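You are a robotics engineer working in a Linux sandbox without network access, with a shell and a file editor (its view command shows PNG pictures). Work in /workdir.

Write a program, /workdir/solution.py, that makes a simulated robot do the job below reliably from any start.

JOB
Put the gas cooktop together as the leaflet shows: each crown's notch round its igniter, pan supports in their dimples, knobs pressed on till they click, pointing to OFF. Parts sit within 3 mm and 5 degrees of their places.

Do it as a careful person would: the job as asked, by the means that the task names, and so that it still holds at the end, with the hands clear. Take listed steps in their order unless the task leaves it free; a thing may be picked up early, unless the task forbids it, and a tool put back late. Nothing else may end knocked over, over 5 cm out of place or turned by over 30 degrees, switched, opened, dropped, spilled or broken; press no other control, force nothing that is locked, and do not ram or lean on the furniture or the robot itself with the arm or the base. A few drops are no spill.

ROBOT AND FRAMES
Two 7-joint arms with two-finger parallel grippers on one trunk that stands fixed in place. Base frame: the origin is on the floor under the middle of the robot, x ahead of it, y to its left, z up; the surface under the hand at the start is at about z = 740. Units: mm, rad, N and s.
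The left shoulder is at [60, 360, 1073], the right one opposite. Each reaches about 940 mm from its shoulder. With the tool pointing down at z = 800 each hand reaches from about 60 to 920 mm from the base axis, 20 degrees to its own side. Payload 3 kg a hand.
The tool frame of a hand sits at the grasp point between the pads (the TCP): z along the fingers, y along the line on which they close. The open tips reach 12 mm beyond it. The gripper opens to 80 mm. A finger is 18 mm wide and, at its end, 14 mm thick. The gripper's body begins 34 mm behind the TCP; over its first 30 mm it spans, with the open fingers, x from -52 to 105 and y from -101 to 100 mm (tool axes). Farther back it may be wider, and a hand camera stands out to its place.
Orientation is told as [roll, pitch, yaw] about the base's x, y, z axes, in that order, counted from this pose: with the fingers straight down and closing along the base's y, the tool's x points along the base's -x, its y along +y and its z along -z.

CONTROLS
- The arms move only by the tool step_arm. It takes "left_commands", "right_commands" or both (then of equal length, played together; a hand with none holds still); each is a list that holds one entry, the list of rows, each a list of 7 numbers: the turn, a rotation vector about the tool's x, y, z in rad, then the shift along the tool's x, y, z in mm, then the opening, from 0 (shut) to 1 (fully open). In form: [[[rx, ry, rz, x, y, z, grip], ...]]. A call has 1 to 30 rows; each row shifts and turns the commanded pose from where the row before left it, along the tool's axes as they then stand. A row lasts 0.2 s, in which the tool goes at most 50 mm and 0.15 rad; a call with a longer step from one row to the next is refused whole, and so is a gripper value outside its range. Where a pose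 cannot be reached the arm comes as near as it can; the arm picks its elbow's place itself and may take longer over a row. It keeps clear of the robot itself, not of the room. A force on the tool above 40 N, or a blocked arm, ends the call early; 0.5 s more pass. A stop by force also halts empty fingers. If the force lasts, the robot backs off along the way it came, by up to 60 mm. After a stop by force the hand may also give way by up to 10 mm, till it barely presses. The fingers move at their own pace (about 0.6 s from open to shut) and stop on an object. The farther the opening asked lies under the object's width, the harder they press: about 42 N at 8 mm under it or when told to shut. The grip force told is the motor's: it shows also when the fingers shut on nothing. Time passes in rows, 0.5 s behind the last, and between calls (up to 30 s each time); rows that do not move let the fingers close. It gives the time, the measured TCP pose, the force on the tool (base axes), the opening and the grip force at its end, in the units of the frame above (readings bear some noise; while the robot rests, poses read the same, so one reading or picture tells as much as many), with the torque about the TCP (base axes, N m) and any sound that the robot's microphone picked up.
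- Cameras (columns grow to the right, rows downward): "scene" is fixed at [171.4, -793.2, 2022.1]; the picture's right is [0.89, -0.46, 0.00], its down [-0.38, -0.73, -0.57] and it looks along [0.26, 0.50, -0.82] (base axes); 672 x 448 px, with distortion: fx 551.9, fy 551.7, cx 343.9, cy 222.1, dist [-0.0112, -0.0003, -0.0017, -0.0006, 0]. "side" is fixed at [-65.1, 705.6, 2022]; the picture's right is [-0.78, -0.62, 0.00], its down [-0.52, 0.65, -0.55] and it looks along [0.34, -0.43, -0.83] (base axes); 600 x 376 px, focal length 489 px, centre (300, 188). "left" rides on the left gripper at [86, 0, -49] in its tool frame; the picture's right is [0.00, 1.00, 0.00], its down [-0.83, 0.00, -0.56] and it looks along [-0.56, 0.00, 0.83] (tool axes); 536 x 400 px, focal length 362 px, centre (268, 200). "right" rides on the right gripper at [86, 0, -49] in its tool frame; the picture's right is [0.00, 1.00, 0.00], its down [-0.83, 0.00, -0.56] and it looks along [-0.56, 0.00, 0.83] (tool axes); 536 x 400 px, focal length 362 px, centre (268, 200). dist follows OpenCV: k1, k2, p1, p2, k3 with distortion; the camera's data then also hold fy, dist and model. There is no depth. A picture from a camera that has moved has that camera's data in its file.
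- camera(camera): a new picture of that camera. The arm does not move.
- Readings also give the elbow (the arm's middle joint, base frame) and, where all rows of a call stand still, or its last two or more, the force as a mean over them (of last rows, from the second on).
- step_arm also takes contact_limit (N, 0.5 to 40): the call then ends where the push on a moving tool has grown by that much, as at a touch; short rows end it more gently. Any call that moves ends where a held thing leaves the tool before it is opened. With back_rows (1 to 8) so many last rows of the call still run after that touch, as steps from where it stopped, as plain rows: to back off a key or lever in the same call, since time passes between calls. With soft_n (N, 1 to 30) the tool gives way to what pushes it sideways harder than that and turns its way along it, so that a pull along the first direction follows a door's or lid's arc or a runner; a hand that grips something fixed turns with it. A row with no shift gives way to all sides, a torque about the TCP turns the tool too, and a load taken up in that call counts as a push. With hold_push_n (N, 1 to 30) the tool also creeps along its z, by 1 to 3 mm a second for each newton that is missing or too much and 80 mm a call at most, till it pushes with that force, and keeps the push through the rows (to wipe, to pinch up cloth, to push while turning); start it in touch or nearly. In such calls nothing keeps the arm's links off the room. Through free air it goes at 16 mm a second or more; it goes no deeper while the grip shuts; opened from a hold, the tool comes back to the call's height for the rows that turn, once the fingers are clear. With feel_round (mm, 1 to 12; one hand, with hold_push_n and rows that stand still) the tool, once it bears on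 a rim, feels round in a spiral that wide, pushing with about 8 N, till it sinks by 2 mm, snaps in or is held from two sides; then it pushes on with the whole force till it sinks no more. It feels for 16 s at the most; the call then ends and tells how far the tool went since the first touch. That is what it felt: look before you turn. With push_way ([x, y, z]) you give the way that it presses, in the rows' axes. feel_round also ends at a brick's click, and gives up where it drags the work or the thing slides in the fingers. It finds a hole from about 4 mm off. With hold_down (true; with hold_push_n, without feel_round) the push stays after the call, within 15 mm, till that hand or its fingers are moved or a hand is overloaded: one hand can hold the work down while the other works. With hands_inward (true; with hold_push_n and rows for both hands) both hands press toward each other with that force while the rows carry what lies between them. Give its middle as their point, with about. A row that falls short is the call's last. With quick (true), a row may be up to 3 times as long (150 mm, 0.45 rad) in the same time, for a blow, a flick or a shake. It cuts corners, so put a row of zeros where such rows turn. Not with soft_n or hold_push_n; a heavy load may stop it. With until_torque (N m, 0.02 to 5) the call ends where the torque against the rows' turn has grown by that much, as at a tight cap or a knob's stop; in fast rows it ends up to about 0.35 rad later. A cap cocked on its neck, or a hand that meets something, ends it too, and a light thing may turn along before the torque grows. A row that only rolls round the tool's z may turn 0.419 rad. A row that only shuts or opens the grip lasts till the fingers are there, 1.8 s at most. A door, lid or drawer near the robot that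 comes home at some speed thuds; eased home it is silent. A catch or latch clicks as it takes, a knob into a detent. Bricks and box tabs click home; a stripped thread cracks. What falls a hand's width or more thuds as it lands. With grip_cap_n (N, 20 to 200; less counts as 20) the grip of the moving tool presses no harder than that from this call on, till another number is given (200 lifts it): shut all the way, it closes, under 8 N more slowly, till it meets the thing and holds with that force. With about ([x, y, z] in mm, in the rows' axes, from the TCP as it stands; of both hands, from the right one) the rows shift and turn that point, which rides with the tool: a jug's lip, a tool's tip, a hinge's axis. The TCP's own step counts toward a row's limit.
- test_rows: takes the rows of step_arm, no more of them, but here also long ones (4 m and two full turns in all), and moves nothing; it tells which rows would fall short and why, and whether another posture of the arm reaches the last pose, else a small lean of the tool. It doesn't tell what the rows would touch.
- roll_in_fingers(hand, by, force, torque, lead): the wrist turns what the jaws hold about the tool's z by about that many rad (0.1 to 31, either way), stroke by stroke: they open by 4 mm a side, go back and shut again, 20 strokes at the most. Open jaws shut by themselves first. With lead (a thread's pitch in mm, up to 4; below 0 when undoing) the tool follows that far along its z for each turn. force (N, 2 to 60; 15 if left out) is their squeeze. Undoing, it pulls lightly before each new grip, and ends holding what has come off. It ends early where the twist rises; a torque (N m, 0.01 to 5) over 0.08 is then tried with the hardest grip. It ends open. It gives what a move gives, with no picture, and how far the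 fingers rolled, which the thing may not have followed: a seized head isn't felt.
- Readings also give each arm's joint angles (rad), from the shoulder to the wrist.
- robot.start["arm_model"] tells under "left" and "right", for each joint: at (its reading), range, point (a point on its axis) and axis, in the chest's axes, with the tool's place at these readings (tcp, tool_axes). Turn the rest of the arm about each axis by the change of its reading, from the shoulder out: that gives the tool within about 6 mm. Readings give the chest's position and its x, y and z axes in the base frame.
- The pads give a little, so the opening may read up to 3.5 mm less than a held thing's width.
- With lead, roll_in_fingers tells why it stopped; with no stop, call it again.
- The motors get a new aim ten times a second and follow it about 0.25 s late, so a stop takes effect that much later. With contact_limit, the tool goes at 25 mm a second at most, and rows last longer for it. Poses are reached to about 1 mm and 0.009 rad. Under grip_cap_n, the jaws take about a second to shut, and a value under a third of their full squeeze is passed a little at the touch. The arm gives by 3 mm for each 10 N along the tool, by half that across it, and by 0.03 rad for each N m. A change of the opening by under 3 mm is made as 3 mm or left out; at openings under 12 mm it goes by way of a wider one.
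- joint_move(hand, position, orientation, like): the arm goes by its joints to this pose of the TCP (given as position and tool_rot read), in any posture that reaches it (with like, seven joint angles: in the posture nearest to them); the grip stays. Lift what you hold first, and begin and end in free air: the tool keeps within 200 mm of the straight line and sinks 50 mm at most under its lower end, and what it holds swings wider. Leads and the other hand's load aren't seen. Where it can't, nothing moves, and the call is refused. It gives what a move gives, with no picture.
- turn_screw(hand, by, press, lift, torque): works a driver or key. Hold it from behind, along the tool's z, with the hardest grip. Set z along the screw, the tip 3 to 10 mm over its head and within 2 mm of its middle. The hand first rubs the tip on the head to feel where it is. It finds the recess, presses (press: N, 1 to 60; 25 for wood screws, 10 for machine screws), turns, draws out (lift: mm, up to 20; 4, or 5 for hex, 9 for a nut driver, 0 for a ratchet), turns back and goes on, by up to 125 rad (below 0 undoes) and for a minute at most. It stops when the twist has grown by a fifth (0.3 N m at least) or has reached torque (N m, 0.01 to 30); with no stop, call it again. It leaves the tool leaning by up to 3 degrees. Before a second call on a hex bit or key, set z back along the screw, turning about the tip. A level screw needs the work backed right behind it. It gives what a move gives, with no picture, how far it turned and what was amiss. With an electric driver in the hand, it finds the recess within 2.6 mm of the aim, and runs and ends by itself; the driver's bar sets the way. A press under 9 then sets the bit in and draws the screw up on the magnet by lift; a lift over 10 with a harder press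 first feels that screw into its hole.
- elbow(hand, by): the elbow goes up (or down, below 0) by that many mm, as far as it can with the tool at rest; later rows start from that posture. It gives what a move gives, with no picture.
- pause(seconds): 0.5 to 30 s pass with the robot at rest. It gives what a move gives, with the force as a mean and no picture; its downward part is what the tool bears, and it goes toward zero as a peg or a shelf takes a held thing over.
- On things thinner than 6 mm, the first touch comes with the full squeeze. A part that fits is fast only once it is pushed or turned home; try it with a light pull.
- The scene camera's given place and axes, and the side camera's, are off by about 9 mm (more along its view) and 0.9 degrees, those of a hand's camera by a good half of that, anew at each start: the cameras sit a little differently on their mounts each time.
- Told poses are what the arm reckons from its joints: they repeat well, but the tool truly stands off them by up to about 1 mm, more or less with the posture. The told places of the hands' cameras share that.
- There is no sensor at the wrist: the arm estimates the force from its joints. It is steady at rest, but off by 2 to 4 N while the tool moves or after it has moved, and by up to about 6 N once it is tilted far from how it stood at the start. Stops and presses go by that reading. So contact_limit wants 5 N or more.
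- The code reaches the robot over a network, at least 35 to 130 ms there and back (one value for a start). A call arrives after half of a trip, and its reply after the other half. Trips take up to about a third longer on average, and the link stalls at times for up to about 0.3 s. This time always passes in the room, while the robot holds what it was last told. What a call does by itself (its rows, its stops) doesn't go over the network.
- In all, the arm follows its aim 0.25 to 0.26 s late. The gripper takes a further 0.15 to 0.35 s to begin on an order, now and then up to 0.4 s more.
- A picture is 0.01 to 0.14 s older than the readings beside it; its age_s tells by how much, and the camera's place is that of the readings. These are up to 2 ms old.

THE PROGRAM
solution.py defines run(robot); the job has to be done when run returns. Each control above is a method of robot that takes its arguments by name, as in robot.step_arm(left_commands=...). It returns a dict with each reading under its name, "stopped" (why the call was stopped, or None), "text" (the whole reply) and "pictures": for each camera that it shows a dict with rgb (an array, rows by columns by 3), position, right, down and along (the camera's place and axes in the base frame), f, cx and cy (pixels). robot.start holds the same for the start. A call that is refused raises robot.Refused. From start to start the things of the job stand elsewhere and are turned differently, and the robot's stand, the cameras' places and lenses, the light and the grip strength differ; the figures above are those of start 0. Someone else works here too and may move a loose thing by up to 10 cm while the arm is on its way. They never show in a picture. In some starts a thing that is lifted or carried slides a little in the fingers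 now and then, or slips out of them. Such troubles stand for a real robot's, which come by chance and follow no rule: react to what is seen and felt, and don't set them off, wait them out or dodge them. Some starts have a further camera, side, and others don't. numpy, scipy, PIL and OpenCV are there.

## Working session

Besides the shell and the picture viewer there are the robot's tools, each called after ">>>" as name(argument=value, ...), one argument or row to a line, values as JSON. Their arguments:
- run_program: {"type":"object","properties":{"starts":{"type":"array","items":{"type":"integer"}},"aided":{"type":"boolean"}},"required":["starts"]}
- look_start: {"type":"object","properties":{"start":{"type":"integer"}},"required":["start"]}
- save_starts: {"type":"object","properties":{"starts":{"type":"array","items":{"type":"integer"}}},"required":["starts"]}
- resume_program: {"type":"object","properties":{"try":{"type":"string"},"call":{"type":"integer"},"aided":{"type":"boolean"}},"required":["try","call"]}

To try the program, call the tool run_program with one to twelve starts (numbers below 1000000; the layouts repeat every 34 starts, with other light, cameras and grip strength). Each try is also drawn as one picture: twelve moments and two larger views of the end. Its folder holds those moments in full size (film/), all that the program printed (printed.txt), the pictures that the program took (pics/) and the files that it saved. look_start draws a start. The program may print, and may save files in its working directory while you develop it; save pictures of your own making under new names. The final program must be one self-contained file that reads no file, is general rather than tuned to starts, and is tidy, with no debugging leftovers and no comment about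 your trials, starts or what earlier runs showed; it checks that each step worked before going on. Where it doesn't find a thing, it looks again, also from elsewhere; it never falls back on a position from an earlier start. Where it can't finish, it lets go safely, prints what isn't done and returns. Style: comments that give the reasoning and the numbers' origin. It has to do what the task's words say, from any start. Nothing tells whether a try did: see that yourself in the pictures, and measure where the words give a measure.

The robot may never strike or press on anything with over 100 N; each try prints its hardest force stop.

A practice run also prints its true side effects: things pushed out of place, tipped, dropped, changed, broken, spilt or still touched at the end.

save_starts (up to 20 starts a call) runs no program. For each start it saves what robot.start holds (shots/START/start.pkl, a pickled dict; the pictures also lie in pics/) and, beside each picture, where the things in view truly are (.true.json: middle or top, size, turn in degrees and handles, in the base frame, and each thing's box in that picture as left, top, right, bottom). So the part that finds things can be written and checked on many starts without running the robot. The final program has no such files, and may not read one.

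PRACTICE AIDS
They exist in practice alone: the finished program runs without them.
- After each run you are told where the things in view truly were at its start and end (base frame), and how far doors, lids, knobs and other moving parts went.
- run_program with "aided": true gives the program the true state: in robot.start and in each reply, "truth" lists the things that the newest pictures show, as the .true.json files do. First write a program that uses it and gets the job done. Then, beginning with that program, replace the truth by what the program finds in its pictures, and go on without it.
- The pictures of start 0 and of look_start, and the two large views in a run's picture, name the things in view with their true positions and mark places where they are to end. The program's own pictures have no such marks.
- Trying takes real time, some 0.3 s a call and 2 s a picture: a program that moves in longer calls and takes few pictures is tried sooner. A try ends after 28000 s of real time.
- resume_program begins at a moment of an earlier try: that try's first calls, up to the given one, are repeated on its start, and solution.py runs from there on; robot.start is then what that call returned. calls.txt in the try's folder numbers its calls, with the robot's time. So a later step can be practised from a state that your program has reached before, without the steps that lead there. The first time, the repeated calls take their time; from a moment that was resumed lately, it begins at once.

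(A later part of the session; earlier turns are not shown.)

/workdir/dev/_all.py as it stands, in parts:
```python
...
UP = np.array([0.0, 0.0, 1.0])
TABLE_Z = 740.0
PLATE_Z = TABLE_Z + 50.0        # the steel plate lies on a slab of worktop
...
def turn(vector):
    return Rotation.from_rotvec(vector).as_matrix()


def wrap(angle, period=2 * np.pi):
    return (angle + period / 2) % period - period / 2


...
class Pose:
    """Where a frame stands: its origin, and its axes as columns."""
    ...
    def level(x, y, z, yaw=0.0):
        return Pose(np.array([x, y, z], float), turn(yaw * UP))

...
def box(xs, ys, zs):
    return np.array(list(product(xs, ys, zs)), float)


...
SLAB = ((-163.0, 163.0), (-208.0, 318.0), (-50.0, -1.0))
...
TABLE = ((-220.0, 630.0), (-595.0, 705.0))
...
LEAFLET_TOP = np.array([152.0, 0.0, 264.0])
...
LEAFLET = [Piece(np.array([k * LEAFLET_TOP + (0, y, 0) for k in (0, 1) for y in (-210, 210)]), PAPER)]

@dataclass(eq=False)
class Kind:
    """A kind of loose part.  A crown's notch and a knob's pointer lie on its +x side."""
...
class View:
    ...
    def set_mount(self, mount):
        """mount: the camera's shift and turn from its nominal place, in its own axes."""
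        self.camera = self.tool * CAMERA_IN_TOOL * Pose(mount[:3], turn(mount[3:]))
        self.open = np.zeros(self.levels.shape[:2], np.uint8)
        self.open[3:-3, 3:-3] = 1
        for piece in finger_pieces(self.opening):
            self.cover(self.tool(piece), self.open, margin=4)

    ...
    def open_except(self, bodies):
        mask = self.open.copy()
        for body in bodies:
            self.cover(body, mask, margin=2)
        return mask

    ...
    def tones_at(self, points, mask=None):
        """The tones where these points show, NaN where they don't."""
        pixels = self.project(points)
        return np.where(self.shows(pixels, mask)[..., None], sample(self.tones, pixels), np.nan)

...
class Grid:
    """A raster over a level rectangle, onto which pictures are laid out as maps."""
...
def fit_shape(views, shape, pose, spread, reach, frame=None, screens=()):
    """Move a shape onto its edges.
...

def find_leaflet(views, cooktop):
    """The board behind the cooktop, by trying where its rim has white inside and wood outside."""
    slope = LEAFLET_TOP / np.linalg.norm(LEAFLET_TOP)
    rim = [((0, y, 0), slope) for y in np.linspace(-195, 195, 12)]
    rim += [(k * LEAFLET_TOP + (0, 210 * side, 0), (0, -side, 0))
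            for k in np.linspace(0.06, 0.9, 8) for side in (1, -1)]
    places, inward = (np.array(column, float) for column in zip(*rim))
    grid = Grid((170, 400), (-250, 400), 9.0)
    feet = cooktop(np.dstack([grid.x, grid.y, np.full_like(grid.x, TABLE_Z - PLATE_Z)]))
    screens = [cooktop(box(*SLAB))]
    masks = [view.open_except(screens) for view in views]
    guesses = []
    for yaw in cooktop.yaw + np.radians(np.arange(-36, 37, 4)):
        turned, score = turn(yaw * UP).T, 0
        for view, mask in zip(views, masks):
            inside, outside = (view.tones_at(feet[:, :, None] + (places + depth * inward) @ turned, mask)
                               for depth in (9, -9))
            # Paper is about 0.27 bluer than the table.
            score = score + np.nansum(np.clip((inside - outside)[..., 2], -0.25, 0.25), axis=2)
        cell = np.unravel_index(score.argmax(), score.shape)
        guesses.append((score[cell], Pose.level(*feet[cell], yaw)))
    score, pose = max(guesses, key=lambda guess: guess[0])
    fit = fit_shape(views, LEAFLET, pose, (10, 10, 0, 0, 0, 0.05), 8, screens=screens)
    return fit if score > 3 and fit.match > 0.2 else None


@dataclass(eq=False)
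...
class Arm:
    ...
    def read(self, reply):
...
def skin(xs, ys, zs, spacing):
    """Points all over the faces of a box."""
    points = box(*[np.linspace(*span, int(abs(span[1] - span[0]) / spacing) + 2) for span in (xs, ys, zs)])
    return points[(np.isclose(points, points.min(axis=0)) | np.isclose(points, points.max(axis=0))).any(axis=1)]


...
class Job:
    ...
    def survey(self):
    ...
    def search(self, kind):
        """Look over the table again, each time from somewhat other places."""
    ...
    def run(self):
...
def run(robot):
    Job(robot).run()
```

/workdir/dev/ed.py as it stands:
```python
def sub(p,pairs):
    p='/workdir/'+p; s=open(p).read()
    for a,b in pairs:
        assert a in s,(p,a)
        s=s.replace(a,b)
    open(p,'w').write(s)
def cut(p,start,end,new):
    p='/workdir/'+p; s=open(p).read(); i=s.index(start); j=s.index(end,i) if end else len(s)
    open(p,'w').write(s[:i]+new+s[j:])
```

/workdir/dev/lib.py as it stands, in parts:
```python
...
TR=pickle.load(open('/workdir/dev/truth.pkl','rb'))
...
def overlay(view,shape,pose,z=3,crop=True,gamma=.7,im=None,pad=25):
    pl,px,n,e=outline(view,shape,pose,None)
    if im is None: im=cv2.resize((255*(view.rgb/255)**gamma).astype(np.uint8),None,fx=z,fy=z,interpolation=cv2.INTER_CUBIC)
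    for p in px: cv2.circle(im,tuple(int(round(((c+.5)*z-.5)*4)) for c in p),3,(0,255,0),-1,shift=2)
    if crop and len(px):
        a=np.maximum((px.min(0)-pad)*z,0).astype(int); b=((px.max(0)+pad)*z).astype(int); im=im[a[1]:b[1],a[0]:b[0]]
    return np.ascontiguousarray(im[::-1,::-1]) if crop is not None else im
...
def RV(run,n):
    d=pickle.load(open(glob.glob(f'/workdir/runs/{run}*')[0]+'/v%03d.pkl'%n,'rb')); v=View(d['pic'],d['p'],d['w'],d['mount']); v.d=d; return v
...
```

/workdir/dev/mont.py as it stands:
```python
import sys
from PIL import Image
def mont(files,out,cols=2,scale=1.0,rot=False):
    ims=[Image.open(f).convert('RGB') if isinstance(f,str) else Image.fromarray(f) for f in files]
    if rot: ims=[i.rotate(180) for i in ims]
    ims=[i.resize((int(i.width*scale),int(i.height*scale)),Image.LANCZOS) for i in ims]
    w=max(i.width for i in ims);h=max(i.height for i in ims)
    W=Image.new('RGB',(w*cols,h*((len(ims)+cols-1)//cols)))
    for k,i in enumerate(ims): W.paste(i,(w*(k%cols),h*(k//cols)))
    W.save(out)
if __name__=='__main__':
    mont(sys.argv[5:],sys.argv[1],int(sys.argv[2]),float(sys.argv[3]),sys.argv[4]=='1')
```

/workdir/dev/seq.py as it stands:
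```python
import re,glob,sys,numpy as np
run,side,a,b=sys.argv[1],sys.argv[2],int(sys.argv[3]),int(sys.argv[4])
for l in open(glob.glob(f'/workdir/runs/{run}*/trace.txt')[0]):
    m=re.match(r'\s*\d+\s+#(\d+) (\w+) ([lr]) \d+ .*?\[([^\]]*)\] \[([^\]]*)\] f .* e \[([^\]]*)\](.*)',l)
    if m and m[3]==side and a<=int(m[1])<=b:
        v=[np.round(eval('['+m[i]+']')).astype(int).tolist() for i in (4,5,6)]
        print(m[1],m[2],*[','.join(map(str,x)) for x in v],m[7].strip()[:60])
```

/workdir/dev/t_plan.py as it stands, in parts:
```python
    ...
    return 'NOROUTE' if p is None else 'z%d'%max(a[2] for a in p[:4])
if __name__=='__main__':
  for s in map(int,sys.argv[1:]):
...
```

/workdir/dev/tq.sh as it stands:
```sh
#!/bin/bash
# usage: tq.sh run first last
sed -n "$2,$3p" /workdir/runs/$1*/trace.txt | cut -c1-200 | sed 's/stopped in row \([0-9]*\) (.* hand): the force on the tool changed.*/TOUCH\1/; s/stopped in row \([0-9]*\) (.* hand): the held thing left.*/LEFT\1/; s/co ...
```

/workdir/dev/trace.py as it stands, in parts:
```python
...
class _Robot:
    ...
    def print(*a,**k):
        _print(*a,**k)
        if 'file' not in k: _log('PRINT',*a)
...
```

>>> run_program(
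  starts=[68,69,70,71,72,73,74,75,88,89,90,98],
  aided=true,
)

```text
start 68: the program ran to its end; ended at 467 s after 321 calls; force stops 0; side effects: none; picture: runs/023_start68/film.png
truly, at the start (base frame, mm): large burner crown middle [682.0, 377.0, 751.0], turned -13.0 degrees; large burner cap middle [721.0, 530.0, 746.0], turned -128.0 degrees; pan support middle [441.0, 423.0, 762.0], turned 33.0 degrees; spindle seal middle [779.0, -446.0, 744.0], turned -48.0 degrees; small burner crown middle [629.0, -278.0, 751.0], turned -55.0 degrees; small burner cap middle [772.0, -344.0, 746.0], turned 82.0 degrees; pan support middle [393.0, -358.0, 762.0], turned 177.0 degrees; spindle seal middle [472.0, -496.0, 744.0], turned -109.0 degrees; cooktop knob middle [938.0, -387.0, 753.0], turned 33.0 degrees; cooktop knob middle [611.0, -393.0, 753.0], turned -161.0 degrees
truly, at the end (base frame, mm): large burner crown middle [506.0, 160.0, 804.0], turned -90.0 degrees; large burner cap middle [505.0, 161.0, 816.0], turned -164.0 degrees; pan support middle [506.0, 160.0, 812.0], turned 90.0 degrees; spindle seal middle [449.0, -178.0, 794.0], turned 32.0 degrees; small burner crown middle [506.0, -35.0, 804.0], turned -89.0 degrees; small burner cap middle [505.0, -35.0, 816.0], turned 102.0 degrees; pan support middle [505.0, -35.0, 812.0], turned -180.0 degrees; spindle seal middle [561.0, -178.0, 794.0], turned -9.0 degrees; cooktop knob middle [450.0, -178.0, 805.0], turned -90.0 degrees; cooktop knob middle [560.0, -178.0, 805.0], turned -91.0 degrees
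large crown: the large crown has been moved
large cap: the left arm was stopped: stopped in row 11 (left hand): the held thing left the tool; the commanded pose is now the measured one
The cooktop is put together.
time 467 real 468 cpu 29 calls 321 pics 77

start 69: the program ran to its end; ended at 427 s after 291 calls; force stops 0; side effects: none; picture: runs/023_start69/film.png
truly, at the start (base frame, mm): large burner crown middle [647.0, 366.0, 751.0], turned 107.0 degrees; large burner cap middle [712.0, 493.0, 746.0], turned 80.0 degrees; pan support middle [490.0, 450.0, 762.0], turned -88.0 degrees; spindle seal middle [667.0, -518.0, 744.0], turned 164.0 degrees; small burner crown middle [707.0, -287.0, 751.0], turned -140.0 degrees; small burner cap middle [792.0, -351.0, 746.0], turned 173.0 degrees; pan support middle [442.0, -349.0, 762.0], turned 178.0 degrees; spindle seal middle [573.0, -300.0, 744.0], turned 50.0 degrees; cooktop knob middle [865.0, -341.0, 753.0], turned -7.0 degrees; cooktop knob middle [673.0, -375.0, 753.0], turned 4.0 degrees; leaflet middle [897.0, -56.0, 873.0], turned -92.0 degrees
truly, at the end (base frame, mm): large burner crown middle [556.0, 160.0, 804.0], turned -89.0 degrees; large burner cap middle [556.0, 160.0, 816.0], turned 40.0 degrees; pan support middle [555.0, 161.0, 812.0], turned -90.0 degrees; small burner crown middle [556.0, -35.0, 804.0], turned -90.0 degrees; small burner cap middle [556.0, -35.0, 816.0], turned -167.0 degrees; pan support middle [555.0, -35.0, 812.0], turned -180.0 degrees; spindle seal middle [500.0, -177.0, 794.0], turned 45.0 degrees; cooktop knob middle [500.0, -178.0, 805.0], turned -90.0 degrees; cooktop knob middle [610.0, -178.0, 805.0], turned -90.0 degrees
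The cooktop is put together.
time 427 real 452 cpu 24 calls 291 pics 67

start 70: the program ran to its end; ended at 466 s after 340 calls; force stops 0; side effects: none; picture: runs/023_start70/film.png
truly, at the start (base frame, mm): large burner crown middle [496.0, 793.0, 751.0], turned 113.0 degrees; large burner cap middle [511.0, 641.0, 746.0], turned 73.0 degrees; pan support middle [313.0, 809.0, 762.0], turned -171.0 degrees; spindle seal middle [834.0, 124.0, 744.0], turned 76.0 degrees; small burner crown middle [607.0, 46.0, 751.0], turned 96.0 degrees; small burner cap middle [468.0, -17.0, 746.0], turned -121.0 degrees; pan support middle [309.0, -57.0, 762.0], turned -171.0 degrees; spindle seal middle [471.0, -236.0, 744.0], turned -160.0 degrees; cooktop knob middle [699.0, -189.0, 753.0], turned -86.0 degrees; cooktop knob middle [761.0, 48.0, 753.0], turned 79.0 degrees; leaflet middle [693.0, 321.0, 873.0], turned -93.0 degrees
truly, at the end (base frame, mm): large burner crown middle [405.0, 460.0, 804.0], turned -90.0 degrees; large burner cap middle [405.0, 460.0, 816.0], turned 173.0 degrees; pan support middle [406.0, 460.0, 812.0], turned 90.0 degrees; spindle seal middle [834.0, 124.0, 744.0], turned 76.0 degrees; small burner crown middle [607.0, 46.0, 751.0], turned 96.0 degrees; small burner cap middle [468.0, -17.0, 746.0], turned -121.0 degrees; pan support middle [309.0, -57.0, 762.0], turned -171.0 degrees; cooktop knob middle [460.0, 122.0, 805.0], turned -92.0 degrees; cooktop knob middle [761.0, 48.0, 753.0], turned 79.0 degrees; bearing ring middle [580.0, -635.0, 744.0], turned -90.0 degrees; bearing ring middle [560.0, -725.0, 744.0], turned -90.0 degrees; chrome base ring middle [550.0, -815.0, 745.0], turned -90.0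 degrees
large crown: the large crown has been moved
small crown: no hand can get at the small crown
small crown: the left arm finds no free way
small crown: the left arm finds no free way
small crown: the left arm finds no free way
small crown: the left arm finds no free way
small crown: the left arm finds no free way
small crown: the left arm finds no free way
small crown: the left arm finds no free way
small crown: the left arm finds no free way
small crown: the left arm finds no free way
small crown: the left arm finds no free way
small crown: the left arm finds no free way
near seal: no hand can get at the spindle seal
near seal: the left arm finds no free way
near seal: the left arm finds no free way
near seal: the left arm finds no free way
near seal: the left arm finds no free way
near seal: the left arm finds no free way
near seal: the left arm finds no free way
near seal: the left arm finds no free way
near seal: the left arm finds no free way
near seal: the left arm finds no free way
near seal: the left arm finds no free way
near seal: the left arm finds no free way
Not done: small crown, small cap, pan support over the small burner, near seal, near knob
time 466 real 523 cpu 132 calls 340 pics 95

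start 71: the program ran to its end; ended at 475 s after 302 calls; force stops 0; side effects: none; picture: runs/023_start71/film.png
truly, at the start (base frame, mm): large burner crown middle [680.0, 287.0, 751.0], turned -90.0 degrees; large burner cap middle [818.0, 358.0, 746.0], turned 156.0 degrees; pan support middle [505.0, 385.0, 762.0], turned -149.0 degrees; spindle seal middle [845.0, -456.0, 744.0], turned 129.0 degrees; small burner crown middle [768.0, -471.0, 751.0], turned -84.0 degrees; small burner cap middle [665.0, -383.0, 746.0], turned -39.0 degrees; pan support middle [489.0, -582.0, 762.0], turned 22.0 degrees; spindle seal middle [749.0, -608.0, 744.0], turned -82.0 degrees; cooktop knob middle [812.0, -550.0, 753.0], turned -11.0 degrees; cooktop knob middle [384.0, -392.0, 753.0], turned 16.0 degrees
truly, at the end (base frame, mm): large burner crown middle [556.0, 60.0, 804.0], turned -87.0 degrees; large burner cap middle [555.0, 60.0, 816.0], turned 116.0 degrees; pan support middle [555.0, 61.0, 812.0], turned -90.0 degrees; spindle seal middle [501.0, -278.0, 794.0], turned -151.0 degrees; small burner crown middle [556.0, -134.0, 804.0], turned -90.0 degrees; small burner cap middle [556.0, -135.0, 816.0], turned -99.0 degrees; pan support middle [555.0, -134.0, 812.0], turned 90.0 degrees; spindle seal middle [610.0, -278.0, 794.0], turned -122.0 degrees; cooktop knob middle [500.0, -278.0, 805.0], turned -91.0 degrees; cooktop knob middle [610.0, -278.0, 805.0], turned -89.0 degrees
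far knob: the knob has been moved
The cooktop is put together.
time 475 real 465 cpu 25 calls 302 pics 71

start 72: the program ran to its end; ended at 517 s after 355 calls; force stops 0; side effects: none; picture: runs/023_start72/film.png
truly, at the start (base frame, mm): large burner crown middle [527.0, 338.0, 751.0], turned 171.0 degrees; large burner cap middle [576.0, 489.0, 746.0], turned 166.0 degrees; pan support middle [320.0, 411.0, 762.0], turned -101.0 degrees; spindle seal middle [609.0, -275.0, 744.0], turned -95.0 degrees; small burner crown middle [860.0, -352.0, 751.0], turned -155.0 degrees; small burner cap middle [249.0, -281.0, 746.0], turned -46.0 degrees; pan support middle [340.0, -476.0, 762.0], turned 55.0 degrees; spindle seal middle [459.0, -310.0, 744.0], turned 180.0 degrees; cooktop knob middle [719.0, -204.0, 753.0], turned -16.0 degrees; cooktop knob middle [660.0, -341.0, 753.0], turned -14.0 degrees; leaflet middle [745.0, 67.0, 873.0], turned -97.0 degrees
truly, at the end (base frame, mm): large burner crown middle [405.0, 160.0, 804.0], turned -90.0 degrees; large burner cap middle [404.0, 160.0, 816.0], turned 125.0 degrees; pan support middle [406.0, -35.0, 812.0], turned -90.0 degrees; spindle seal middle [460.0, -177.0, 794.0], turned -14.0 degrees; small burner crown middle [406.0, -35.0, 804.0], turned -90.0 degrees; small burner cap middle [405.0, -35.0, 816.0], turned 174.0 degrees; pan support middle [405.0, 160.0, 812.0], turned 90.0 degrees; spindle seal middle [350.0, -178.0, 794.0], turned 179.0 degrees; cooktop knob middle [350.0, -178.0, 805.0], turned -91.0 degrees; cooktop knob middle [460.0, -178.0, 805.0], turned -91.0 degrees
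pan support over the small burner: the pan support couldn't be gripped
near knob: the knob has been moved
The cooktop is put together.
time 517 real 518 cpu 47 calls 355 pics 83

start 73: the program ran to its end; ended at 484 s after 320 calls; force stops 0; side effects: none; picture: runs/023_start73/film.png
truly, at the start (base frame, mm): large burner crown middle [732.0, 391.0, 751.0], turned -45.0 degrees; large burner cap middle [628.0, 488.0, 746.0], turned -94.0 degrees; pan support middle [429.0, 471.0, 762.0], turned 62.0 degrees; spindle seal middle [700.0, -46.0, 744.0], turned 139.0 degrees; small burner crown middle [748.0, -366.0, 751.0], turned -27.0 degrees; small burner cap middle [642.0, -287.0, 746.0], turned 124.0 degrees; pan support middle [440.0, -428.0, 762.0], turned 14.0 degrees; spindle seal middle [649.0, -413.0, 744.0], turned -170.0 degrees; cooktop knob middle [935.0, -345.0, 753.0], turned 57.0 degrees; cooktop knob middle [844.0, -225.0, 753.0], turned 57.0 degrees; leaflet middle [855.0, 43.0, 873.0], turned -96.0 degrees
truly, at the end (base frame, mm): large burner crown middle [505.0, 160.0, 804.0], turned -90.0 degrees; large burner cap middle [506.0, 160.0, 816.0], turned -134.0 degrees; pan support middle [505.0, 160.0, 812.0], turned 0.0 degrees; spindle seal middle [450.0, -178.0, 794.0], turned -163.0 degrees; small burner crown middle [505.0, -35.0, 804.0], turned -90.0 degrees; small burner cap middle [505.0, -34.0, 816.0], turned 64.0 degrees; pan support middle [505.0, -35.0, 812.0], turned 90.0 degrees; spindle seal middle [560.0, -178.0, 794.0], turned -71.0 degrees; cooktop knob middle [450.0, -178.0, 805.0], turned -90.0 degrees; cooktop knob middle [560.0, -178.0, 805.0], turned -90.0 degrees
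large crown: the large crown has been moved
The cooktop is put together.
time 484 real 489 cpu 37 calls 320 pics 71

start 74: the program ran to its end; ended at 531 s after 345 calls; force stops 0; side effects: none; picture: runs/023_start74/film.png
truly, at the start (base frame, mm): large burner crown middle [639.0, 460.0, 751.0], turned 117.0 degrees; large burner cap middle [770.0, 478.0, 746.0], turned 163.0 degrees; pan support middle [439.0, 510.0, 762.0], turned 146.0 degrees; spindle seal middle [893.0, -348.0, 744.0], turned -11.0 degrees; small burner crown middle [554.0, -447.0, 751.0], turned -5.0 degrees; small burner cap middle [733.0, -462.0, 746.0], turned 11.0 degrees; pan support middle [436.0, -250.0, 762.0], turned 175.0 degrees; spindle seal middle [650.0, -184.0, 744.0], turned -97.0 degrees; cooktop knob middle [886.0, -137.0, 753.0], turned -126.0 degrees; cooktop knob middle [634.0, -327.0, 753.0], turned -30.0 degrees; leaflet middle [855.0, 149.0, 873.0], turned -108.0 degrees
truly, at the end (base frame, mm): large burner crown middle [506.0, 261.0, 804.0], turned -91.0 degrees; large burner cap middle [504.0, 260.0, 816.0], turned 142.0 degrees; pan support middle [505.0, 260.0, 812.0], turned 90.0 degrees; spindle seal middle [450.0, -77.0, 794.0], turned 43.0 degrees; small burner crown middle [505.0, 65.0, 804.0], turned -89.0 degrees; small burner cap middle [505.0, 65.0, 816.0], turned 72.0 degrees; pan support middle [505.0, 65.0, 812.0], turned -90.0 degrees; cooktop knob middle [450.0, -78.0, 805.0], turned -90.0 degrees; cooktop knob middle [560.0, -78.0, 805.0], turned -94.0 degrees
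large crown: the large crown has been moved
pan support over the small burner: the pan support couldn't be gripped
The cooktop is put together.
time 530 real 531 cpu 44 calls 345 pics 81

start 75: the program ran to its end; ended at 472 s after 325 calls; force stops 0; side effects: none; picture: runs/023_start75/film.png
truly, at the start (base frame, mm): large burner crown middle [604.0, 331.0, 751.0], turned 71.0 degrees; large burner cap middle [736.0, 361.0, 746.0], turned 79.0 degrees; pan support middle [405.0, 486.0, 762.0], turned 12.0 degrees; spindle seal middle [892.0, -246.0, 744.0], turned 136.0 degrees; small burner crown middle [592.0, -286.0, 751.0], turned 11.0 degrees; small burner cap middle [564.0, -438.0, 746.0], turned -41.0 degrees; pan support middle [396.0, -352.0, 762.0], turned -88.0 degrees; spindle seal middle [797.0, -248.0, 744.0], turned 56.0 degrees; cooktop knob middle [742.0, -524.0, 753.0], turned -145.0 degrees; cooktop knob middle [818.0, -407.0, 753.0], turned -1.0 degrees; leaflet middle [838.0, 56.0, 873.0], turned -78.0 degrees
truly, at the end (base frame, mm): large burner crown middle [506.0, 160.0, 804.0], turned -89.0 degrees; large burner cap middle [505.0, 160.0, 816.0], turned 119.0 degrees; pan support middle [506.0, 160.0, 812.0], turned -90.0 degrees; spindle seal middle [450.0, -178.0, 794.0], turned 158.0 degrees; small burner crown middle [506.0, -35.0, 804.0], turned -91.0 degrees; small burner cap middle [506.0, -35.0, 816.0], turned -1.0 degrees; pan support middle [505.0, -35.0, 812.0], turned -90.0 degrees; spindle seal middle [560.0, -178.0, 794.0], turned 116.0 degrees; cooktop knob middle [560.0, -178.0, 805.0], turned -91.0 degrees; cooktop knob middle [450.0, -178.0, 805.0], turned -92.0 degrees
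The cooktop is put together.
time 472 real 462 cpu 26 calls 325 pics 77

start 88: the program ran to its end; ended at 499 s after 345 calls; force stops 0; side effects: none; picture: runs/023_start88/film.png
truly, at the start (base frame, mm): large burner crown middle [513.0, 655.0, 751.0], turned 13.0 degrees; large burner cap middle [652.0, 642.0, 746.0], turned -169.0 degrees; pan support middle [321.0, 740.0, 762.0], turned 33.0 degrees; spindle seal middle [587.0, -73.0, 744.0], turned 179.0 degrees; small burner crown middle [768.0, 27.0, 751.0], turned 41.0 degrees; small burner cap middle [662.0, 26.0, 746.0], turned -117.0 degrees; pan support middle [362.0, -103.0, 762.0], turned 164.0 degrees; spindle seal middle [748.0, -79.0, 744.0], turned 111.0 degrees; cooktop knob middle [546.0, -256.0, 753.0], turned 98.0 degrees; cooktop knob middle [687.0, -80.0, 753.0], turned -80.0 degrees
truly, at the end (base frame, mm): large burner crown middle [406.0, 460.0, 804.0], turned -89.0 degrees; large burner cap middle [405.0, 460.0, 816.0], turned -169.0 degrees; pan support middle [405.0, 460.0, 812.0], turned -90.0 degrees; spindle seal middle [460.0, 122.0, 794.0], turned 158.0 degrees; small burner crown middle [405.0, 265.0, 804.0], turned -89.0 degrees; small burner cap middle [405.0, 265.0, 816.0], turned -137.0 degrees; pan support middle [405.0, 265.0, 812.0], turned -90.0 degrees; spindle seal middle [350.0, 122.0, 794.0], turned 150.0 degrees; cooktop knob middle [460.0, 122.0, 805.0], turned -91.0 degrees; cooktop knob middle [350.0, 122.0, 805.0], turned -88.0 degrees; bearing ring middle [580.0, -635.0, 744.0], turned -90.0 degrees; bearing ring middle [560.0, -725.0, 744.0], turned -90.0 degrees; chrome base ring middle [550.0, -815.0, 745.0],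 turned -90.0 degrees
pan support over the large burner: the left arm was stopped: stopped in row 4 (left hand): the held thing left the tool; the commanded pose is now the measured one
far seal: the spindle seal has been moved
far knob: the right arm was stopped: stopped in row 12 (right hand): the held thing left the tool; the commanded pose is now the measured one
far knob: the right arm was stopped: out of reach
The cooktop is put together.
time 499 real 502 cpu 36 calls 345 pics 83

start 89: the program ran to its end; ended at 449 s after 318 calls; force stops 0; side effects: none; picture: runs/023_start89/film.png
truly, at the start (base frame, mm): large burner crown middle [589.0, 449.0, 751.0], turned -77.0 degrees; large burner cap middle [722.0, 496.0, 746.0], turned -108.0 degrees; pan support middle [379.0, 485.0, 762.0], turned -13.0 degrees; spindle seal middle [886.0, -201.0, 744.0], turned -47.0 degrees; small burner crown middle [597.0, -397.0, 751.0], turned 91.0 degrees; small burner cap middle [648.0, -311.0, 746.0], turned -133.0 degrees; pan support middle [416.0, -355.0, 762.0], turned 94.0 degrees; spindle seal middle [736.0, -368.0, 744.0], turned -9.0 degrees; cooktop knob middle [649.0, -135.0, 753.0], turned -51.0 degrees; cooktop knob middle [810.0, -247.0, 753.0], turned 145.0 degrees; leaflet middle [824.0, 99.0, 873.0], turned -92.0 degrees
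truly, at the end (base frame, mm): large burner crown middle [455.0, 210.0, 804.0], turned -90.0 degrees; large burner cap middle [455.0, 210.0, 816.0], turned -148.0 degrees; pan support middle [454.0, 210.0, 812.0], turned 0.0 degrees; spindle seal middle [400.0, -128.0, 794.0], turned -26.0 degrees; small burner crown middle [455.0, 15.0, 804.0], turned -90.0 degrees; small burner cap middle [455.0, 15.0, 816.0], turned -73.0 degrees; pan support middle [455.0, 15.0, 812.0], turned 180.0 degrees; spindle seal middle [510.0, -128.0, 794.0], turned 70.0 degrees; cooktop knob middle [400.0, -128.0, 805.0], turned -90.0 degrees; cooktop knob middle [510.0, -128.0, 805.0], turned -91.0 degrees
large crown: the left arm was stopped: stopped in row 8 (left hand): the held thing left the tool; the commanded pose is now the measured one
The cooktop is put together.
time 448 real 458 cpu 33 calls 318 pics 77

start 90: the program ran to its end; ended at 468 s after 330 calls; force stops 0; side effects: none; picture: runs/023_start90/film.png
truly, at the start (base frame, mm): large burner crown middle [596.0, 229.0, 751.0], turned -130.0 degrees; large burner cap middle [721.0, 308.0, 746.0], turned 153.0 degrees; pan support middle [420.0, 302.0, 762.0], turned -96.0 degrees; spindle seal middle [823.0, -382.0, 744.0], turned -177.0 degrees; small burner crown middle [707.0, -302.0, 751.0], turned -171.0 degrees; small burner cap middle [806.0, -505.0, 746.0], turned -176.0 degrees; pan support middle [433.0, -442.0, 762.0], turned -92.0 degrees; spindle seal middle [905.0, -408.0, 744.0], turned -153.0 degrees; cooktop knob middle [752.0, -368.0, 753.0], turned 97.0 degrees; cooktop knob middle [616.0, -543.0, 753.0], turned -133.0 degrees
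truly, at the end (base frame, mm): large burner crown middle [506.0, 60.0, 804.0], turned -88.0 degrees; large burner cap middle [505.0, 60.0, 816.0], turned 111.0 degrees; pan support middle [504.0, 60.0, 812.0], turned -90.0 degrees; spindle seal middle [561.0, -278.0, 794.0], turned 124.0 degrees; small burner crown middle [506.0, -135.0, 804.0], turned -90.0 degrees; small burner cap middle [505.0, -135.0, 816.0], turned -135.0 degrees; pan support middle [506.0, -135.0, 812.0], turned -90.0 degrees; spindle seal middle [450.0, -278.0, 794.0], turned -114.0 degrees; cooktop knob middle [450.0, -278.0, 805.0], turned -91.0 degrees; cooktop knob middle [560.0, -278.0, 805.0], turned -90.0 degrees
small crown: the right arm was stopped: stopped in row 5 (right hand): the held thing left the tool; the commanded pose is now the measured one
far knob: the knob has been moved
The cooktop is put together.
time 468 real 470 cpu 37 calls 330 pics 76

start 98: the program ran to its end; ended at 527 s after 343 calls; force stops 0; side effects: none; picture: runs/023_start98/film.png
truly, at the start (base frame, mm): large burner crown middle [713.0, 375.0, 751.0], turned 165.0 degrees; large burner cap middle [560.0, 443.0, 746.0], turned 20.0 degrees; pan support middle [353.0, 539.0, 762.0], turned -15.0 degrees; spindle seal middle [473.0, -254.0, 744.0], turned -43.0 degrees; small burner crown middle [633.0, -469.0, 751.0], turned -82.0 degrees; small burner cap middle [823.0, -323.0, 746.0], turned -65.0 degrees; pan support middle [464.0, -404.0, 762.0], turned -167.0 degrees; spindle seal middle [641.0, -196.0, 744.0], turned -8.0 degrees; cooktop knob middle [570.0, -226.0, 753.0], turned 178.0 degrees; cooktop knob middle [663.0, -281.0, 753.0], turned 103.0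 degrees; leaflet middle [739.0, 49.0, 873.0], turned -94.0 degrees
truly, at the end (base frame, mm): large burner crown middle [455.0, 210.0, 804.0], turned -90.0 degrees; large burner cap middle [454.0, 210.0, 816.0], turned 40.0 degrees; pan support middle [456.0, 211.0, 812.0], turned -90.0 degrees; spindle seal middle [510.0, -127.0, 794.0], turned -44.0 degrees; small burner crown middle [456.0, 15.0, 804.0], turned -90.0 degrees; small burner cap middle [455.0, 15.0, 816.0], turned -25.0 degrees; pan support middle [455.0, 16.0, 812.0], turned -180.0 degrees; spindle seal middle [400.0, -128.0, 794.0], turned -89.0 degrees; cooktop knob middle [400.0, -128.0, 805.0], turned -90.0 degrees; cooktop knob middle [510.0, -128.0, 805.0], turned -90.0 degrees
large crown: the large crown has been moved
The cooktop is put together.
time 527 real 517 cpu 37 calls 343 pics 76
```

```bash
cd /workdir
grep -h -A11 SURVEY runs/023_start70/trace.txt | cut -c1-120; grep -n -m6 -E "PRINT|ROUND" runs/023_start70/trace.txt | cut -c1-200; grep -h SLID runs/023_start98/trace.txt; grep -c ELBOW runs/023_*/trace.txt | tr '\n' ' '; python dev/seq.py 023_start98 r 0 400 | grep -B1 -A1 -E "slide|ELBOW" | cut -c1-130 | head -50
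```

```text
   60 SURVEY leaflet [592.8, 251.0, 740.0] rpy[-0.0, -0.0, -3.5] 
      small cap [468.0, -18.0] -0 m1.00 
      spindle seal [471.0, -236.0] -0 m1.00 
      spindle seal [834.0, 124.0] 0 m1.00 
      large cap [512.0, 639.0] 0 m0.98 
      knob [761.0, 48.0] 168 m0.97 
      pan support [309.0, -57.0] 9 m0.96 
      pan support [315.0, 808.0] 9 m0.93 
      knob [698.0, -189.0] 4 m0.89 
      large crown [498.0, 792.0] 24 m0.79 
      small crown [607.0, 46.0] 6 m0.56
   79  #62 take r 25  [342.8, -600.6, 1058.6] [0.1, 0.0, 0.2] f [0.8, 0.8, -1.2] w 80.0 e [-37.0, -338.0, 1384.0]  
78:  103 ROUND large crown [497.0, 793.0, 755.0] [([577.8, 758.2, 755.0], 0.0, 0.87)] [([577.0, 759.0, 751.0], 0), ([607.0, 46.0, 751.0], 0)]
79:  103 PRINT large crown: the large crown has been moved
116:  148 ROUND small crown [607.0, 46.0, 755.0] [] [([405.0, 460.0, 804.0], 0), ([607.0, 46.0, 751.0], 0)]
117:  148 PRINT small crown: no hand can get at the small crown
122:  175 PRINT small crown: the left arm finds no free way
127:  183 PRINT small crown: the left arm finds no free way
  338 SLID [0.1, 100.0, 0.0] [643.9, 154.7, 740.0] rpy[0.0, -0.0, -3.6] [([739.0, 149.0, 873.0], -94.0, 0)]
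  522 SLID [-0.8, -99.7, -0.0] [646.0, 54.3, 740.0] rpy[-0.0, -0.0, -4.0] [([741.0, 48.0, 873.0], -94.0, 0)]
runs/023_start68/trace.txt:0 runs/023_start69/trace.txt:6 runs/023_start70/trace.txt:3 runs/023_start71/trace.txt:1 runs/023_start72/trace.txt:8 runs/023_start73/trace.txt:2 runs/023_start74/trace.txt:4 runs/023_start75/trace.txt:4 runs/023_start88/trace.txt:3 runs/023_start89/trace.txt:3 runs/023_start90/trace.txt:2 runs/023_start98/trace.txt:1 208 let_go 511,-128,858 0,0,80 211,-307,1358 
211 slide_leaflet 725,-206,911 90,-60,-4 341,-457,1209 
212 slide_leaflet 725,-206,911 90,-60,-4 341,-457,1209 
213 slide_leaflet 729,-148,912 90,-60,-4 349,-435,1205 
214 slide_leaflet 729,-148,912 90,-60,-4 349,-435,1205 
215 slide_leaflet 728,-48,912 90,-60,-4 362,-393,1193 
216 slide_leaflet 728,-48,912 90,-60,-4 362,-393,1193 
217 slide_leaflet 724,-107,912 90,-60,-4 353,-420,1204 
219 look_from 611,-100,1201 0,14,0 241,-311,1340 
--
300 views_round 340,-600,1061 0,0,0 -11,-299,1386 
325 slide_leaflet 725,-107,912 90,-60,-4 351,-358,1222 
326 slide_leaflet 725,-107,912 90,-60,-4 351,-358,1222 
327 slide_leaflet 730,-46,912 90,-60,-4 355,-335,1211 
328 slide_leaflet 730,-46,912 90,-60,-4 355,-335,1210 
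329 slide_leaflet 729,-147,913 89,-60,-3 350,-372,1222 
330 slide_leaflet 729,-146,913 90,-60,-4 351,-372,1221 
331 slide_leaflet 726,-206,913 90,-60,-4 348,-397,1223 
333 look_from 612,-101,1202 0,14,0 236,-298,1341 
```

```bash
cd /workdir; grep -E "LOOK" runs/023_start70/trace.txt | head -18 | awk '{printf "%s:%s ",$3,$4}'; python - <<'EOF'
import sys; sys.path.insert(0,'/workdir/dev')
from lib import *
ims=[]
for n in (5,6,13,14):
    v=RV('023_start70',n); print(v.d['side'],v.tool.p)
    im=overlay(v,LEAFLET,Pose.level(592.8,251,740,np.radians(-3.5)),z=1,crop=False)
    ims.append(im)
mont(ims,'v/m.png',4,.8)
EOF
```

```text
v001:look_from v002:look_from v003:look_from v004:look_from v005:look_from v006:look_from v007:calibrate v008:calibrate v009:calibrate v010:calibrate v011:look_from v012:look_from v013:look_from v014:look_from v015:calibrate v016:calibrate v017:calibrate v018:calibrate left [ 660.9  619.  1200.3]
left [ 660.7  515.  1201.8]
right [ 660.6 -164.6 1200.5]
right [ 660.9  -99.7 1200.8]
```

View /workdir/v/m.png

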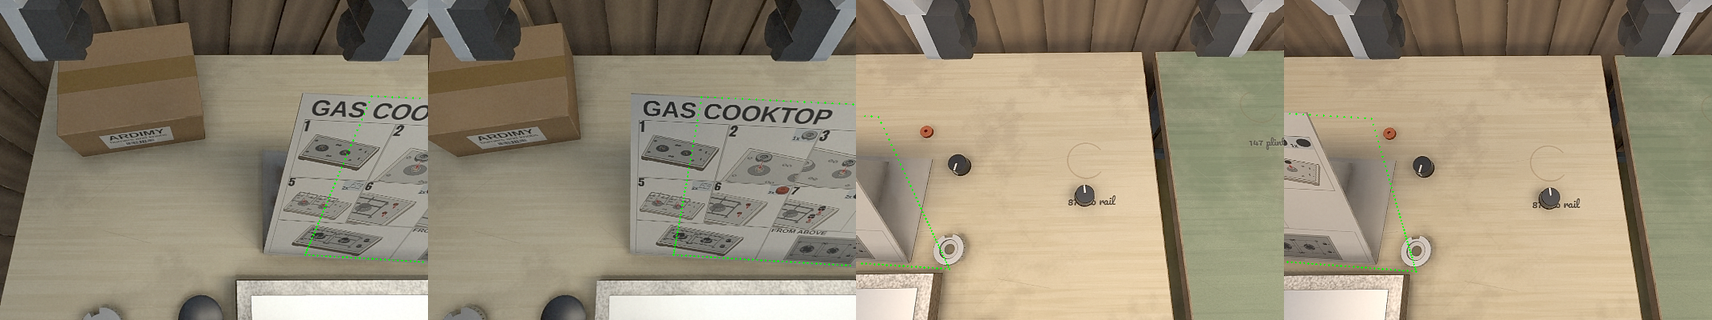

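```bash
cd /workdir; python - <<'EOF'
import sys; sys.path.insert(0,'/workdir/dev')
from ed import *
cut('src/30_find.py','def find_leaflet(','@dataclass(eq=False)\nclass Part','''def find_leaflet(views, cooktop):
    """The leaflet behind the cooktop, by trying where the rims of its board and base lie on paper."""
    rim = [(k, y) for k in (0.02, 0.98) for y in np.linspace(-204, 204, 9)]
    rim += [(k, y) for k in np.linspace(0.1, 0.9, 7) for y in (-204, 204)]
    places = np.array([k * far + (0, y, 0) for k, y in rim for far in (LEAFLET_TOP, np.array([193.0, 0, 0]))])
    grid = Grid((170, 400), (-250, 400), 8.0)
    feet = cooktop(np.dstack([grid.x, grid.y, np.full_like(grid.x, TABLE_Z - PLATE_Z)]))
    screens = [cooktop(box(*SLAB))]
    masks = [view.open_except(screens) for view in views]
    table = cooktop(skin(*TABLE, (TABLE_Z - PLATE_Z,) * 2, 20))
    woods = [np.nanpercentile(view.tones_at(table, mask)[:, 2], 30) for view, mask in zip(views, masks)]
    guesses = []
    for yaw in cooktop.yaw + np.radians(np.arange(-36, 37, 3)):
        points, score = feet[:, :, None] + places @ turn(yaw * UP).T, 0
        for view, mask, wood in zip(views, masks, woods):
            # Paper is about 0.27 bluer than the wood; wood under the rim counts much against a place.
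            paper = np.clip((view.tones_at(points, mask)[..., 2] - wood - 0.13) / 0.05, -2, 1)
            score = score + np.nansum(paper, axis=2)
        cell = np.unravel_index(score.argmax(), score.shape)
        guesses.append((score[cell], Pose.level(*feet[cell], yaw)))
    score, pose = max(guesses, key=lambda guess: guess[0])
    fit = fit_shape(views, LEAFLET, pose, (10, 10, 0, 0, 0, 0.05), 10, screens=screens)
    return fit if score > 15 and fit.match > 0.35 else None


''')
EOF
cat > dev/t_leaf.py <<'EOF'
import sys; sys.path.insert(0,'/workdir/dev')
from lib import *
from multiprocessing import Pool
import _all
def one(run):
    s=int(run.split('start')[1])%34
    if run[:3] in('009','010','011'): vs,ck=survey(s)
    else:
        t=open(f'/workdir/runs/{run}/trace.txt').read(); t=t[:t.index('SURVEY')]
        L=re.findall(r'LOOK v(\d+) (\w+)',t); ns=[int(L[i-j][0]) for i in range(len(L)) if L[i][1]=='calibrate' and L[i-1][1]!='calibrate' for j in (1,2)]
        cal={a:np.r_[eval(b),eval(c)] for a,b,c in re.findall(r'CAL (\w+) (\[.*?\]) (\[.*?\])',t)}
        vs=[RV(run,n) for n in ns]; [v.set_mount(cal[v.d['side']]) for v in vs]
        last=RV(run,int(L[-1][0])+1); ck=Pose.level(*last.d['ck'][0],last.d['ck'][1])
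    tr=[t for t in TR[s] if t['name']=='leaflet']; f=find_leaflet(vs,ck)
    if not f: return run,None
    if not tr: return run,(0,0,f.match)
    return run,(np.linalg.norm(f.pose((96,0,0))[:2]-tr[0]['centre'][:2]),np.degrees(wrap(f.pose.yaw-np.radians(tr[0]['yaw']+90))),f.match)
if __name__=='__main__':
    runs=[os.path.basename(r) for a in sys.argv[1:] for r in sorted(glob.glob(f'/workdir/runs/{a}*'))]
    with Pool(2) as P: R=P.map(one,runs)
    print('none',[r for r,e in R if e is None]); E=np.array([e for r,e in R if e])
    print(len(E),'max',np.abs(E).max(0).round(2),'min match',E[:,2].min().round(2),[(r,np.round(e,2).tolist()) for r,e in R if e and (e[0]>6 or abs(e[1])>1.6 or e[2]<.5)])
EOF
export OMP_NUM_THREADS=1 OPENBLAS_NUM_THREADS=1; time timeout 570 python dev/t_leaf.py 009 010 011 018 021 023
```

```text
none ['009_start43', '010_start48', '010_start51', '010_start56', '011_start58', '011_start63', '011_start64', '018_start43', '018_start52', '021_start56', '021_start58']
53 max [6.23 1.38 0.81] min match 0.45 [('009_start38', [3.78, 0.14, 0.46]), ('010_start49', [2.4, 0.39, 0.47]), ('011_start57', [4.52, -0.28, 0.45]), ('011_start59', [1.05, 0.57, 0.45]), ('011_start60', [6.23, 0.73, 0.59]), ('011_start62', [2.72, 1.38, 0.49])]
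real	2m28.144s
user	4m36.773s
sys	0m7.936s
```

```bash
cd /workdir; n=$(grep -n "couldn't be gripped" runs/023_start72/trace.txt | cut -d: -f1); bash dev/tq.sh 023_start72 $((n-42)) $((n-20)) | cut -c1-170; echo; n=$(grep -n "out of reach" runs/023_start88/trace.txt | cut -d: -f1); bash dev/tq.sh 023_start88 $((n-5)) $((n+3)) | cut -c1-170
```

```text
 245 fit seen_home m0.94 n785 d [-0.3,0,-0.5] rpy[0,-0.1,-0.1] -> [405.3,160,789.6] 89.8
 245 SEATED pan support over the large burner [([405,160,812],90,0,[790,834])]
 246 #167 ELBOW r 0 [443.1,160.2,890.8] [0.2,0.2,-0.2] f [-0.7,-0.9,-0.8] w 20.7 e [242,-213,1301] by 51 [0.5,0.6,0.5,1.8,-0.3,0.8,1.1] 
 251 #169 take r 20 [340.1,-600,1059.1] [0,-0.1,0] f [0.8,0.7,-1.2] w 20.7 e [-55,-355,1379] 
 253 #170 ELBOW l 0 [339.7,524.2,1060.5] [0.2,-0.1,0.1] f [-1.7,-0.7,0.1] w 69.2 e [-83,320,1364] by 74 [-0.4,-0.7,-0.2,2.7,-0.1,1.1,-0.4] 
 257 #172 take l 17 [327.9,448.3,856.6] [0,0,-101.7] f [-0.8,1,0.2] w 69.2 e [4,470,1375] 
 258 #173 take l 2 [327.8,448.3,856.6] [-0.1,0,-101.7] f [-0.8,1,0.2] w 20.7 e [4,470,1375] 
 258 LOOK v041 watch
 258 fit refit m0.79 n984 d [-0.3,0.6,0] rpy[0,0,0] -> [320,410.4,740] 78.5
 260 #175 close_on l 3 [327.8,448.3,856.6] [-0.1,0,-101.7] f [-0.8,1,0.2] w 20.7 e [4,470,1375] 
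 262 #176 close_on l 17 {'cl': 8} [328.3,448.5,819.9] [-0.1,0,-101.3] f [-2.2,0,-0.9] w 20.7 e [93,435,1389] 
 262 LOOK v042 close_on
 262 fit refit m0.86 n796 d [0,0.1,0] rpy[0,0,0] -> [320,410.5,740] 78.5
 263 #178 close_on l 3 [328,448.6,856.6] [-0.1,0,-101.2] f [-1.2,0.6,-0.5] w 20.7 e [5,470,1376] 
 264 #179 ELBOW l 0 [328.2,448.5,856.5] [-0.1,0,-101.2] f [-1.5,0.7,-0.6] w 20.7 e [5,470,1376] by 60 [0.5,-0.4,-1.1,3,-0.9,0.5,-1.5] 
 266 #181 take l 3 [327.1,449.2,856.6] [0.4,-0.2,-101.7] f [-0.6,-0.4,-0.8] w 20.7 e [2,471,1375] 
 267 #182 take l 2 [327.2,449.2,856.6] [0.4,-0.2,-101.7] f [-0.6,-0.4,-0.8] w 20.7 e [2,471,1375] 
 267 LOOK v043 watch
 267 fit refit m0.79 n979 d [-0.1,0.2,0] rpy[0,0,0] -> [319.9,410.6,740] 78.5
 268 #184 close_on l 3 [328.2,448.3,856.6] [-0.1,0,-101.7] f [-1.8,1,-1] w 20.7 e [5,470,1376] 
 270 #185 close_on l 17 {'cl': 8} [327.6,448.4,818.1] [-0.1,0,-101.7] f [-1.2,0.9,-0.3] w 20.7 e [97,433,1389] 
 270 LOOK v044 close_on
 270 fit refit m0.86 n779 d [0,-0.3,0] rpy[0,0,0] -> [319.9,410.2,740] 78.5

 412 #283 line_up r 3 [459.7,120.8,845.2] [0,0.2,110.6] f [1.6,1.1,4] w 33.3 e [267,-230,1290] 
 416 #284 put_home r 16 {'cl': 6} [460,121.4,816.2] [0,0.2,110.2] f [0.6,-0.9,3.7] w 33.3 e [277,-222,1275] stopped in row 14 (right hand): the force on the tool change
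 420 #285 put_home r 18 {'cl': 30} [459.5,121.6,812.7] [-0.2,0,110] f [-6.1,-5.1,29.8] w 33.6 e [278,-221,1273] snap 
 422 #286 let_go r 2 [459.5,121.6,812.7] [-0.2,0.1,109.9] f [1.1,0.7,3.5] w 49.3 e [277,-221,1273] 
 424 #287 let_go r 6 [459.9,120.4,854.7] [-0.2,0,109.9] f [1.2,1.9,0.9] w 49.3 e [263,-233,1295] 
 424 PRINT far knob: the right arm was stopped: out of reach
 425 #289 take r 3 [459.1,122.7,882.8] [0.2,0.4,109.9] f [0.2,1.1,2.8] w 49.3 e [254,-238,1306] 
 426 #290 take r 2 [459.2,122.7,882.6] [0.2,0.4,109.9] f [0.2,1.2,2.8] w 49.3 e [254,-238,1306] 
 426 LOOK v071 watch
```

```bash
cd /workdir; cat > dev/yaws.py <<'EOF'
import re,glob,sys,numpy as np
K=[];C=[]
for f in sorted(sum([glob.glob(f'/workdir/runs/{r}*/trace.txt') for r in sys.argv[1:]],[])):
    L=open(f).read().split('\n')
    for i,l in enumerate(L):
        m=re.search(r'SEATED (.*(knob|crown)) (\[.*\])',l)
        if m and m[3]!='[]':
            t=eval(m[3])[0]; fit=float(L[i-1].split()[-1]); e=(fit-(180 if m[2]=='crown' else 0)+180)%360-180
            hold=[x for x in L[max(i-25,0):i] if ' hold ' in x]; h=eval(hold[-1][hold[-1].rindex('[('):]) if hold and '[(' in hold[-1] else [(0,np.nan)]
            (K if m[2]=='knob' else C).append((f[14:25],t[1]+90,round(e,1),h[0][1]+90,i))
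for n,X in (('knob',K),('crown',C)):
    a=np.array([x[1:4] for x in X],float); print(n,len(a),'true mean/sd',a[:,0].mean().round(2),a[:,0].std().round(2),'inspect err sd',(a[:,1]-a[:,0]).mean().round(2),(a[:,1]-a[:,0]).std().round(2),'hover sd',np.nanstd(a[:,2]).round(2),[x for x in X if abs(x[1])>=2])
EOF
python dev/yaws.py 018 023; sed -i 's/return fit if score > 15 and fit.match > 0.35 else None/return fit if print(int(score),round(fit.match,2),fit.count,end="|") or 1 else None/' src/30_find.py; export OMP_NUM_THREADS=1; python dev/t_leaf.py 009_start43 010_start48 010_start51 010_start56 011_start58 011_start63 011_start64 018_start43 018_start52 021_start56 021_start58 023_start70
```

```text
84 0.06 242|94 0.13 286|88 0.11 270|84 0.12 235|91 0.08 244|117 0.66 332|97 0.06 359|68 0.04 227|108 0.21 423|90 0.08 273|89 0.13 304|70 0.02 265|none []
12 max [111.12  27.66   0.66] min match 0.02 [('009_start43', [78.99, -19.05, 0.06]), ('010_start48', [58.37, 0.04, 0.13]), ('010_start51', [39.48, -10.91, 0.06]), ('010_start56', [110.77, -26.4, 0.04]), ('011_start58', [0.0, 0.0, 0.11]), ('011_start63', [39.61, 0.96, 0.12]), ('011_start64', [33.84, 0.44, 0.21]), ('018_start43', [74.36, 2.35, 0.08]), ('018_start52', [67.92, 0.43, 0.13]), ('021_start56', [111.12, -27.66, 0.02]), ('021_start58', [0.0, 0.0, 0.08])]Traceback (most recent call last):
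  File "/workdir/dev/yaws.py", line 8, in <module>
    t=eval(m[3])[0]; fit=float(L[i-1].split()[-1]); e=(fit-(180 if m[2]=='crown' else 0)+180)%360-180
      ~~~~^^^^^^
  File "<string>", line 1
    [-0.2, -0.0, -0.1] rpy[-0.2, -0.1, 0.5] [([506.0, 160.0, 804.0], -90.0, 0, [793.0, 815.0])]
                       ^^^
SyntaxError: invalid syntax
```

```bash
cd /workdir; python - <<'EOF'
import sys; sys.path.insert(0,'/workdir/dev')
from ed import *
cut('src/30_find.py','def find_leaflet(','@dataclass(eq=False)\nclass Part','''def find_leaflet(views, cooktop):
    """The board behind the cooktop, by trying where its rim has paper inside and wood outside."""
    slope = LEAFLET_TOP / np.linalg.norm(LEAFLET_TOP)
    rim = [(k * LEAFLET_TOP + (0, y, 0), way * slope) for y in np.linspace(-195, 195, 12) for k, way in ((0, 1), (1, -1))]
    rim += [(k * LEAFLET_TOP + (0, 210 * side, 0), (0, -side, 0))
            for k in np.linspace(0.06, 0.94, 12) for side in (1, -1)]
    places, inward = (np.array(column, float) for column in zip(*rim))
    grid = Grid((170, 400), (-250, 400), 9.0)
    feet = cooktop(np.dstack([grid.x, grid.y, np.full_like(grid.x, TABLE_Z - PLATE_Z)]))
    screens = [cooktop(box(*SLAB))]
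    masks = [view.open_except(screens) for view in views]
    table = cooktop(skin(*TABLE, (TABLE_Z - PLATE_Z,) * 2, 20))
    woods = [np.nanpercentile(view.tones_at(table, mask)[:, 2], 30) for view, mask in zip(views, masks)]
    guesses = []
    for yaw in cooktop.yaw + np.radians(np.arange(-36, 37, 3)):
        turned, score = turn(yaw * UP).T, 0
        for view, mask, wood in zip(views, masks, woods):
            inside, outside = (view.tones_at(feet[:, :, None] + (places + depth * inward) @ turned, mask)[..., 2]
                               for depth in (9, -9))
            # Paper is about 0.27 bluer than the wood.
            score = score + np.nansum(np.clip(inside - outside, -0.25, 0.25)
                                      + 2 * np.clip(inside - wood - 0.12, -0.12, 0), axis=2)
        cell = np.unravel_index(score.argmax(), score.shape)
        guesses.append((score[cell], Pose.level(*feet[cell], yaw)))
    score, pose = max(guesses, key=lambda guess: guess[0])
    fit = fit_shape(views, LEAFLET, pose, (10, 10, 0, 0, 0, 0.05), 8, screens=screens)
    return fit if score > 3 and fit.match > 0.35 else None


''')
sub('dev/yaws.py',[(r"(\[.*\])',l)",r"(\[\(.*\]|\[\])',l)"),(r"SEATED (.*(knob|crown))",r"SEATED ([a-z ]*(knob|crown))")])
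EOF
python dev/yaws.py 023; export OMP_NUM_THREADS=1 OPENBLAS_NUM_THREADS=1; time timeout 570 python dev/t_leaf.py 009 010 011 018 021 023
```

```text
knob 23 true mean/sd -0.57 1.14 inspect err sd 0.56 0.6 hover sd 1.05 [('023_start70', -2.0, -1.1, -1.0, 340), ('023_start74', -4.0, -2.4, -4.0, 354), ('023_start75', -2.0, -0.5, -2.0, 383), ('023_start88', 2.0, 2.0, 1.0, 419)]
crown 23 true mean/sd 0.39 0.87 inspect err sd 0.0 0.38 hover sd 0.78 [('023_start71', 3.0, 2.8, 3.0, 80), ('023_start90', 2.0, 2.1, 2.0, 80)]
none ['010_start51']
63 max [6.41 1.06 0.81] min match 0.37 [('009_start38', [0.3, 0.1, 0.41]), ('009_start42', [2.59, -1.06, 0.37]), ('010_start48', [0.8, -0.29, 0.45]), ('010_start49', [4.55, 0.43, 0.47]), ('010_start53', [6.41, -0.53, 0.49]), ('011_start57', [5.45, -0.2, 0.45]), ('011_start59', [6.17, 0.91, 0.42]), ('011_start60', [6.23, 0.73, 0.59]), ('011_start63', [4.33, -0.49, 0.44]), ('011_start64', [2.74, 0.59, 0.5])]
real	3m1.127s
user	5m50.923s
sys	0m3.012s
```

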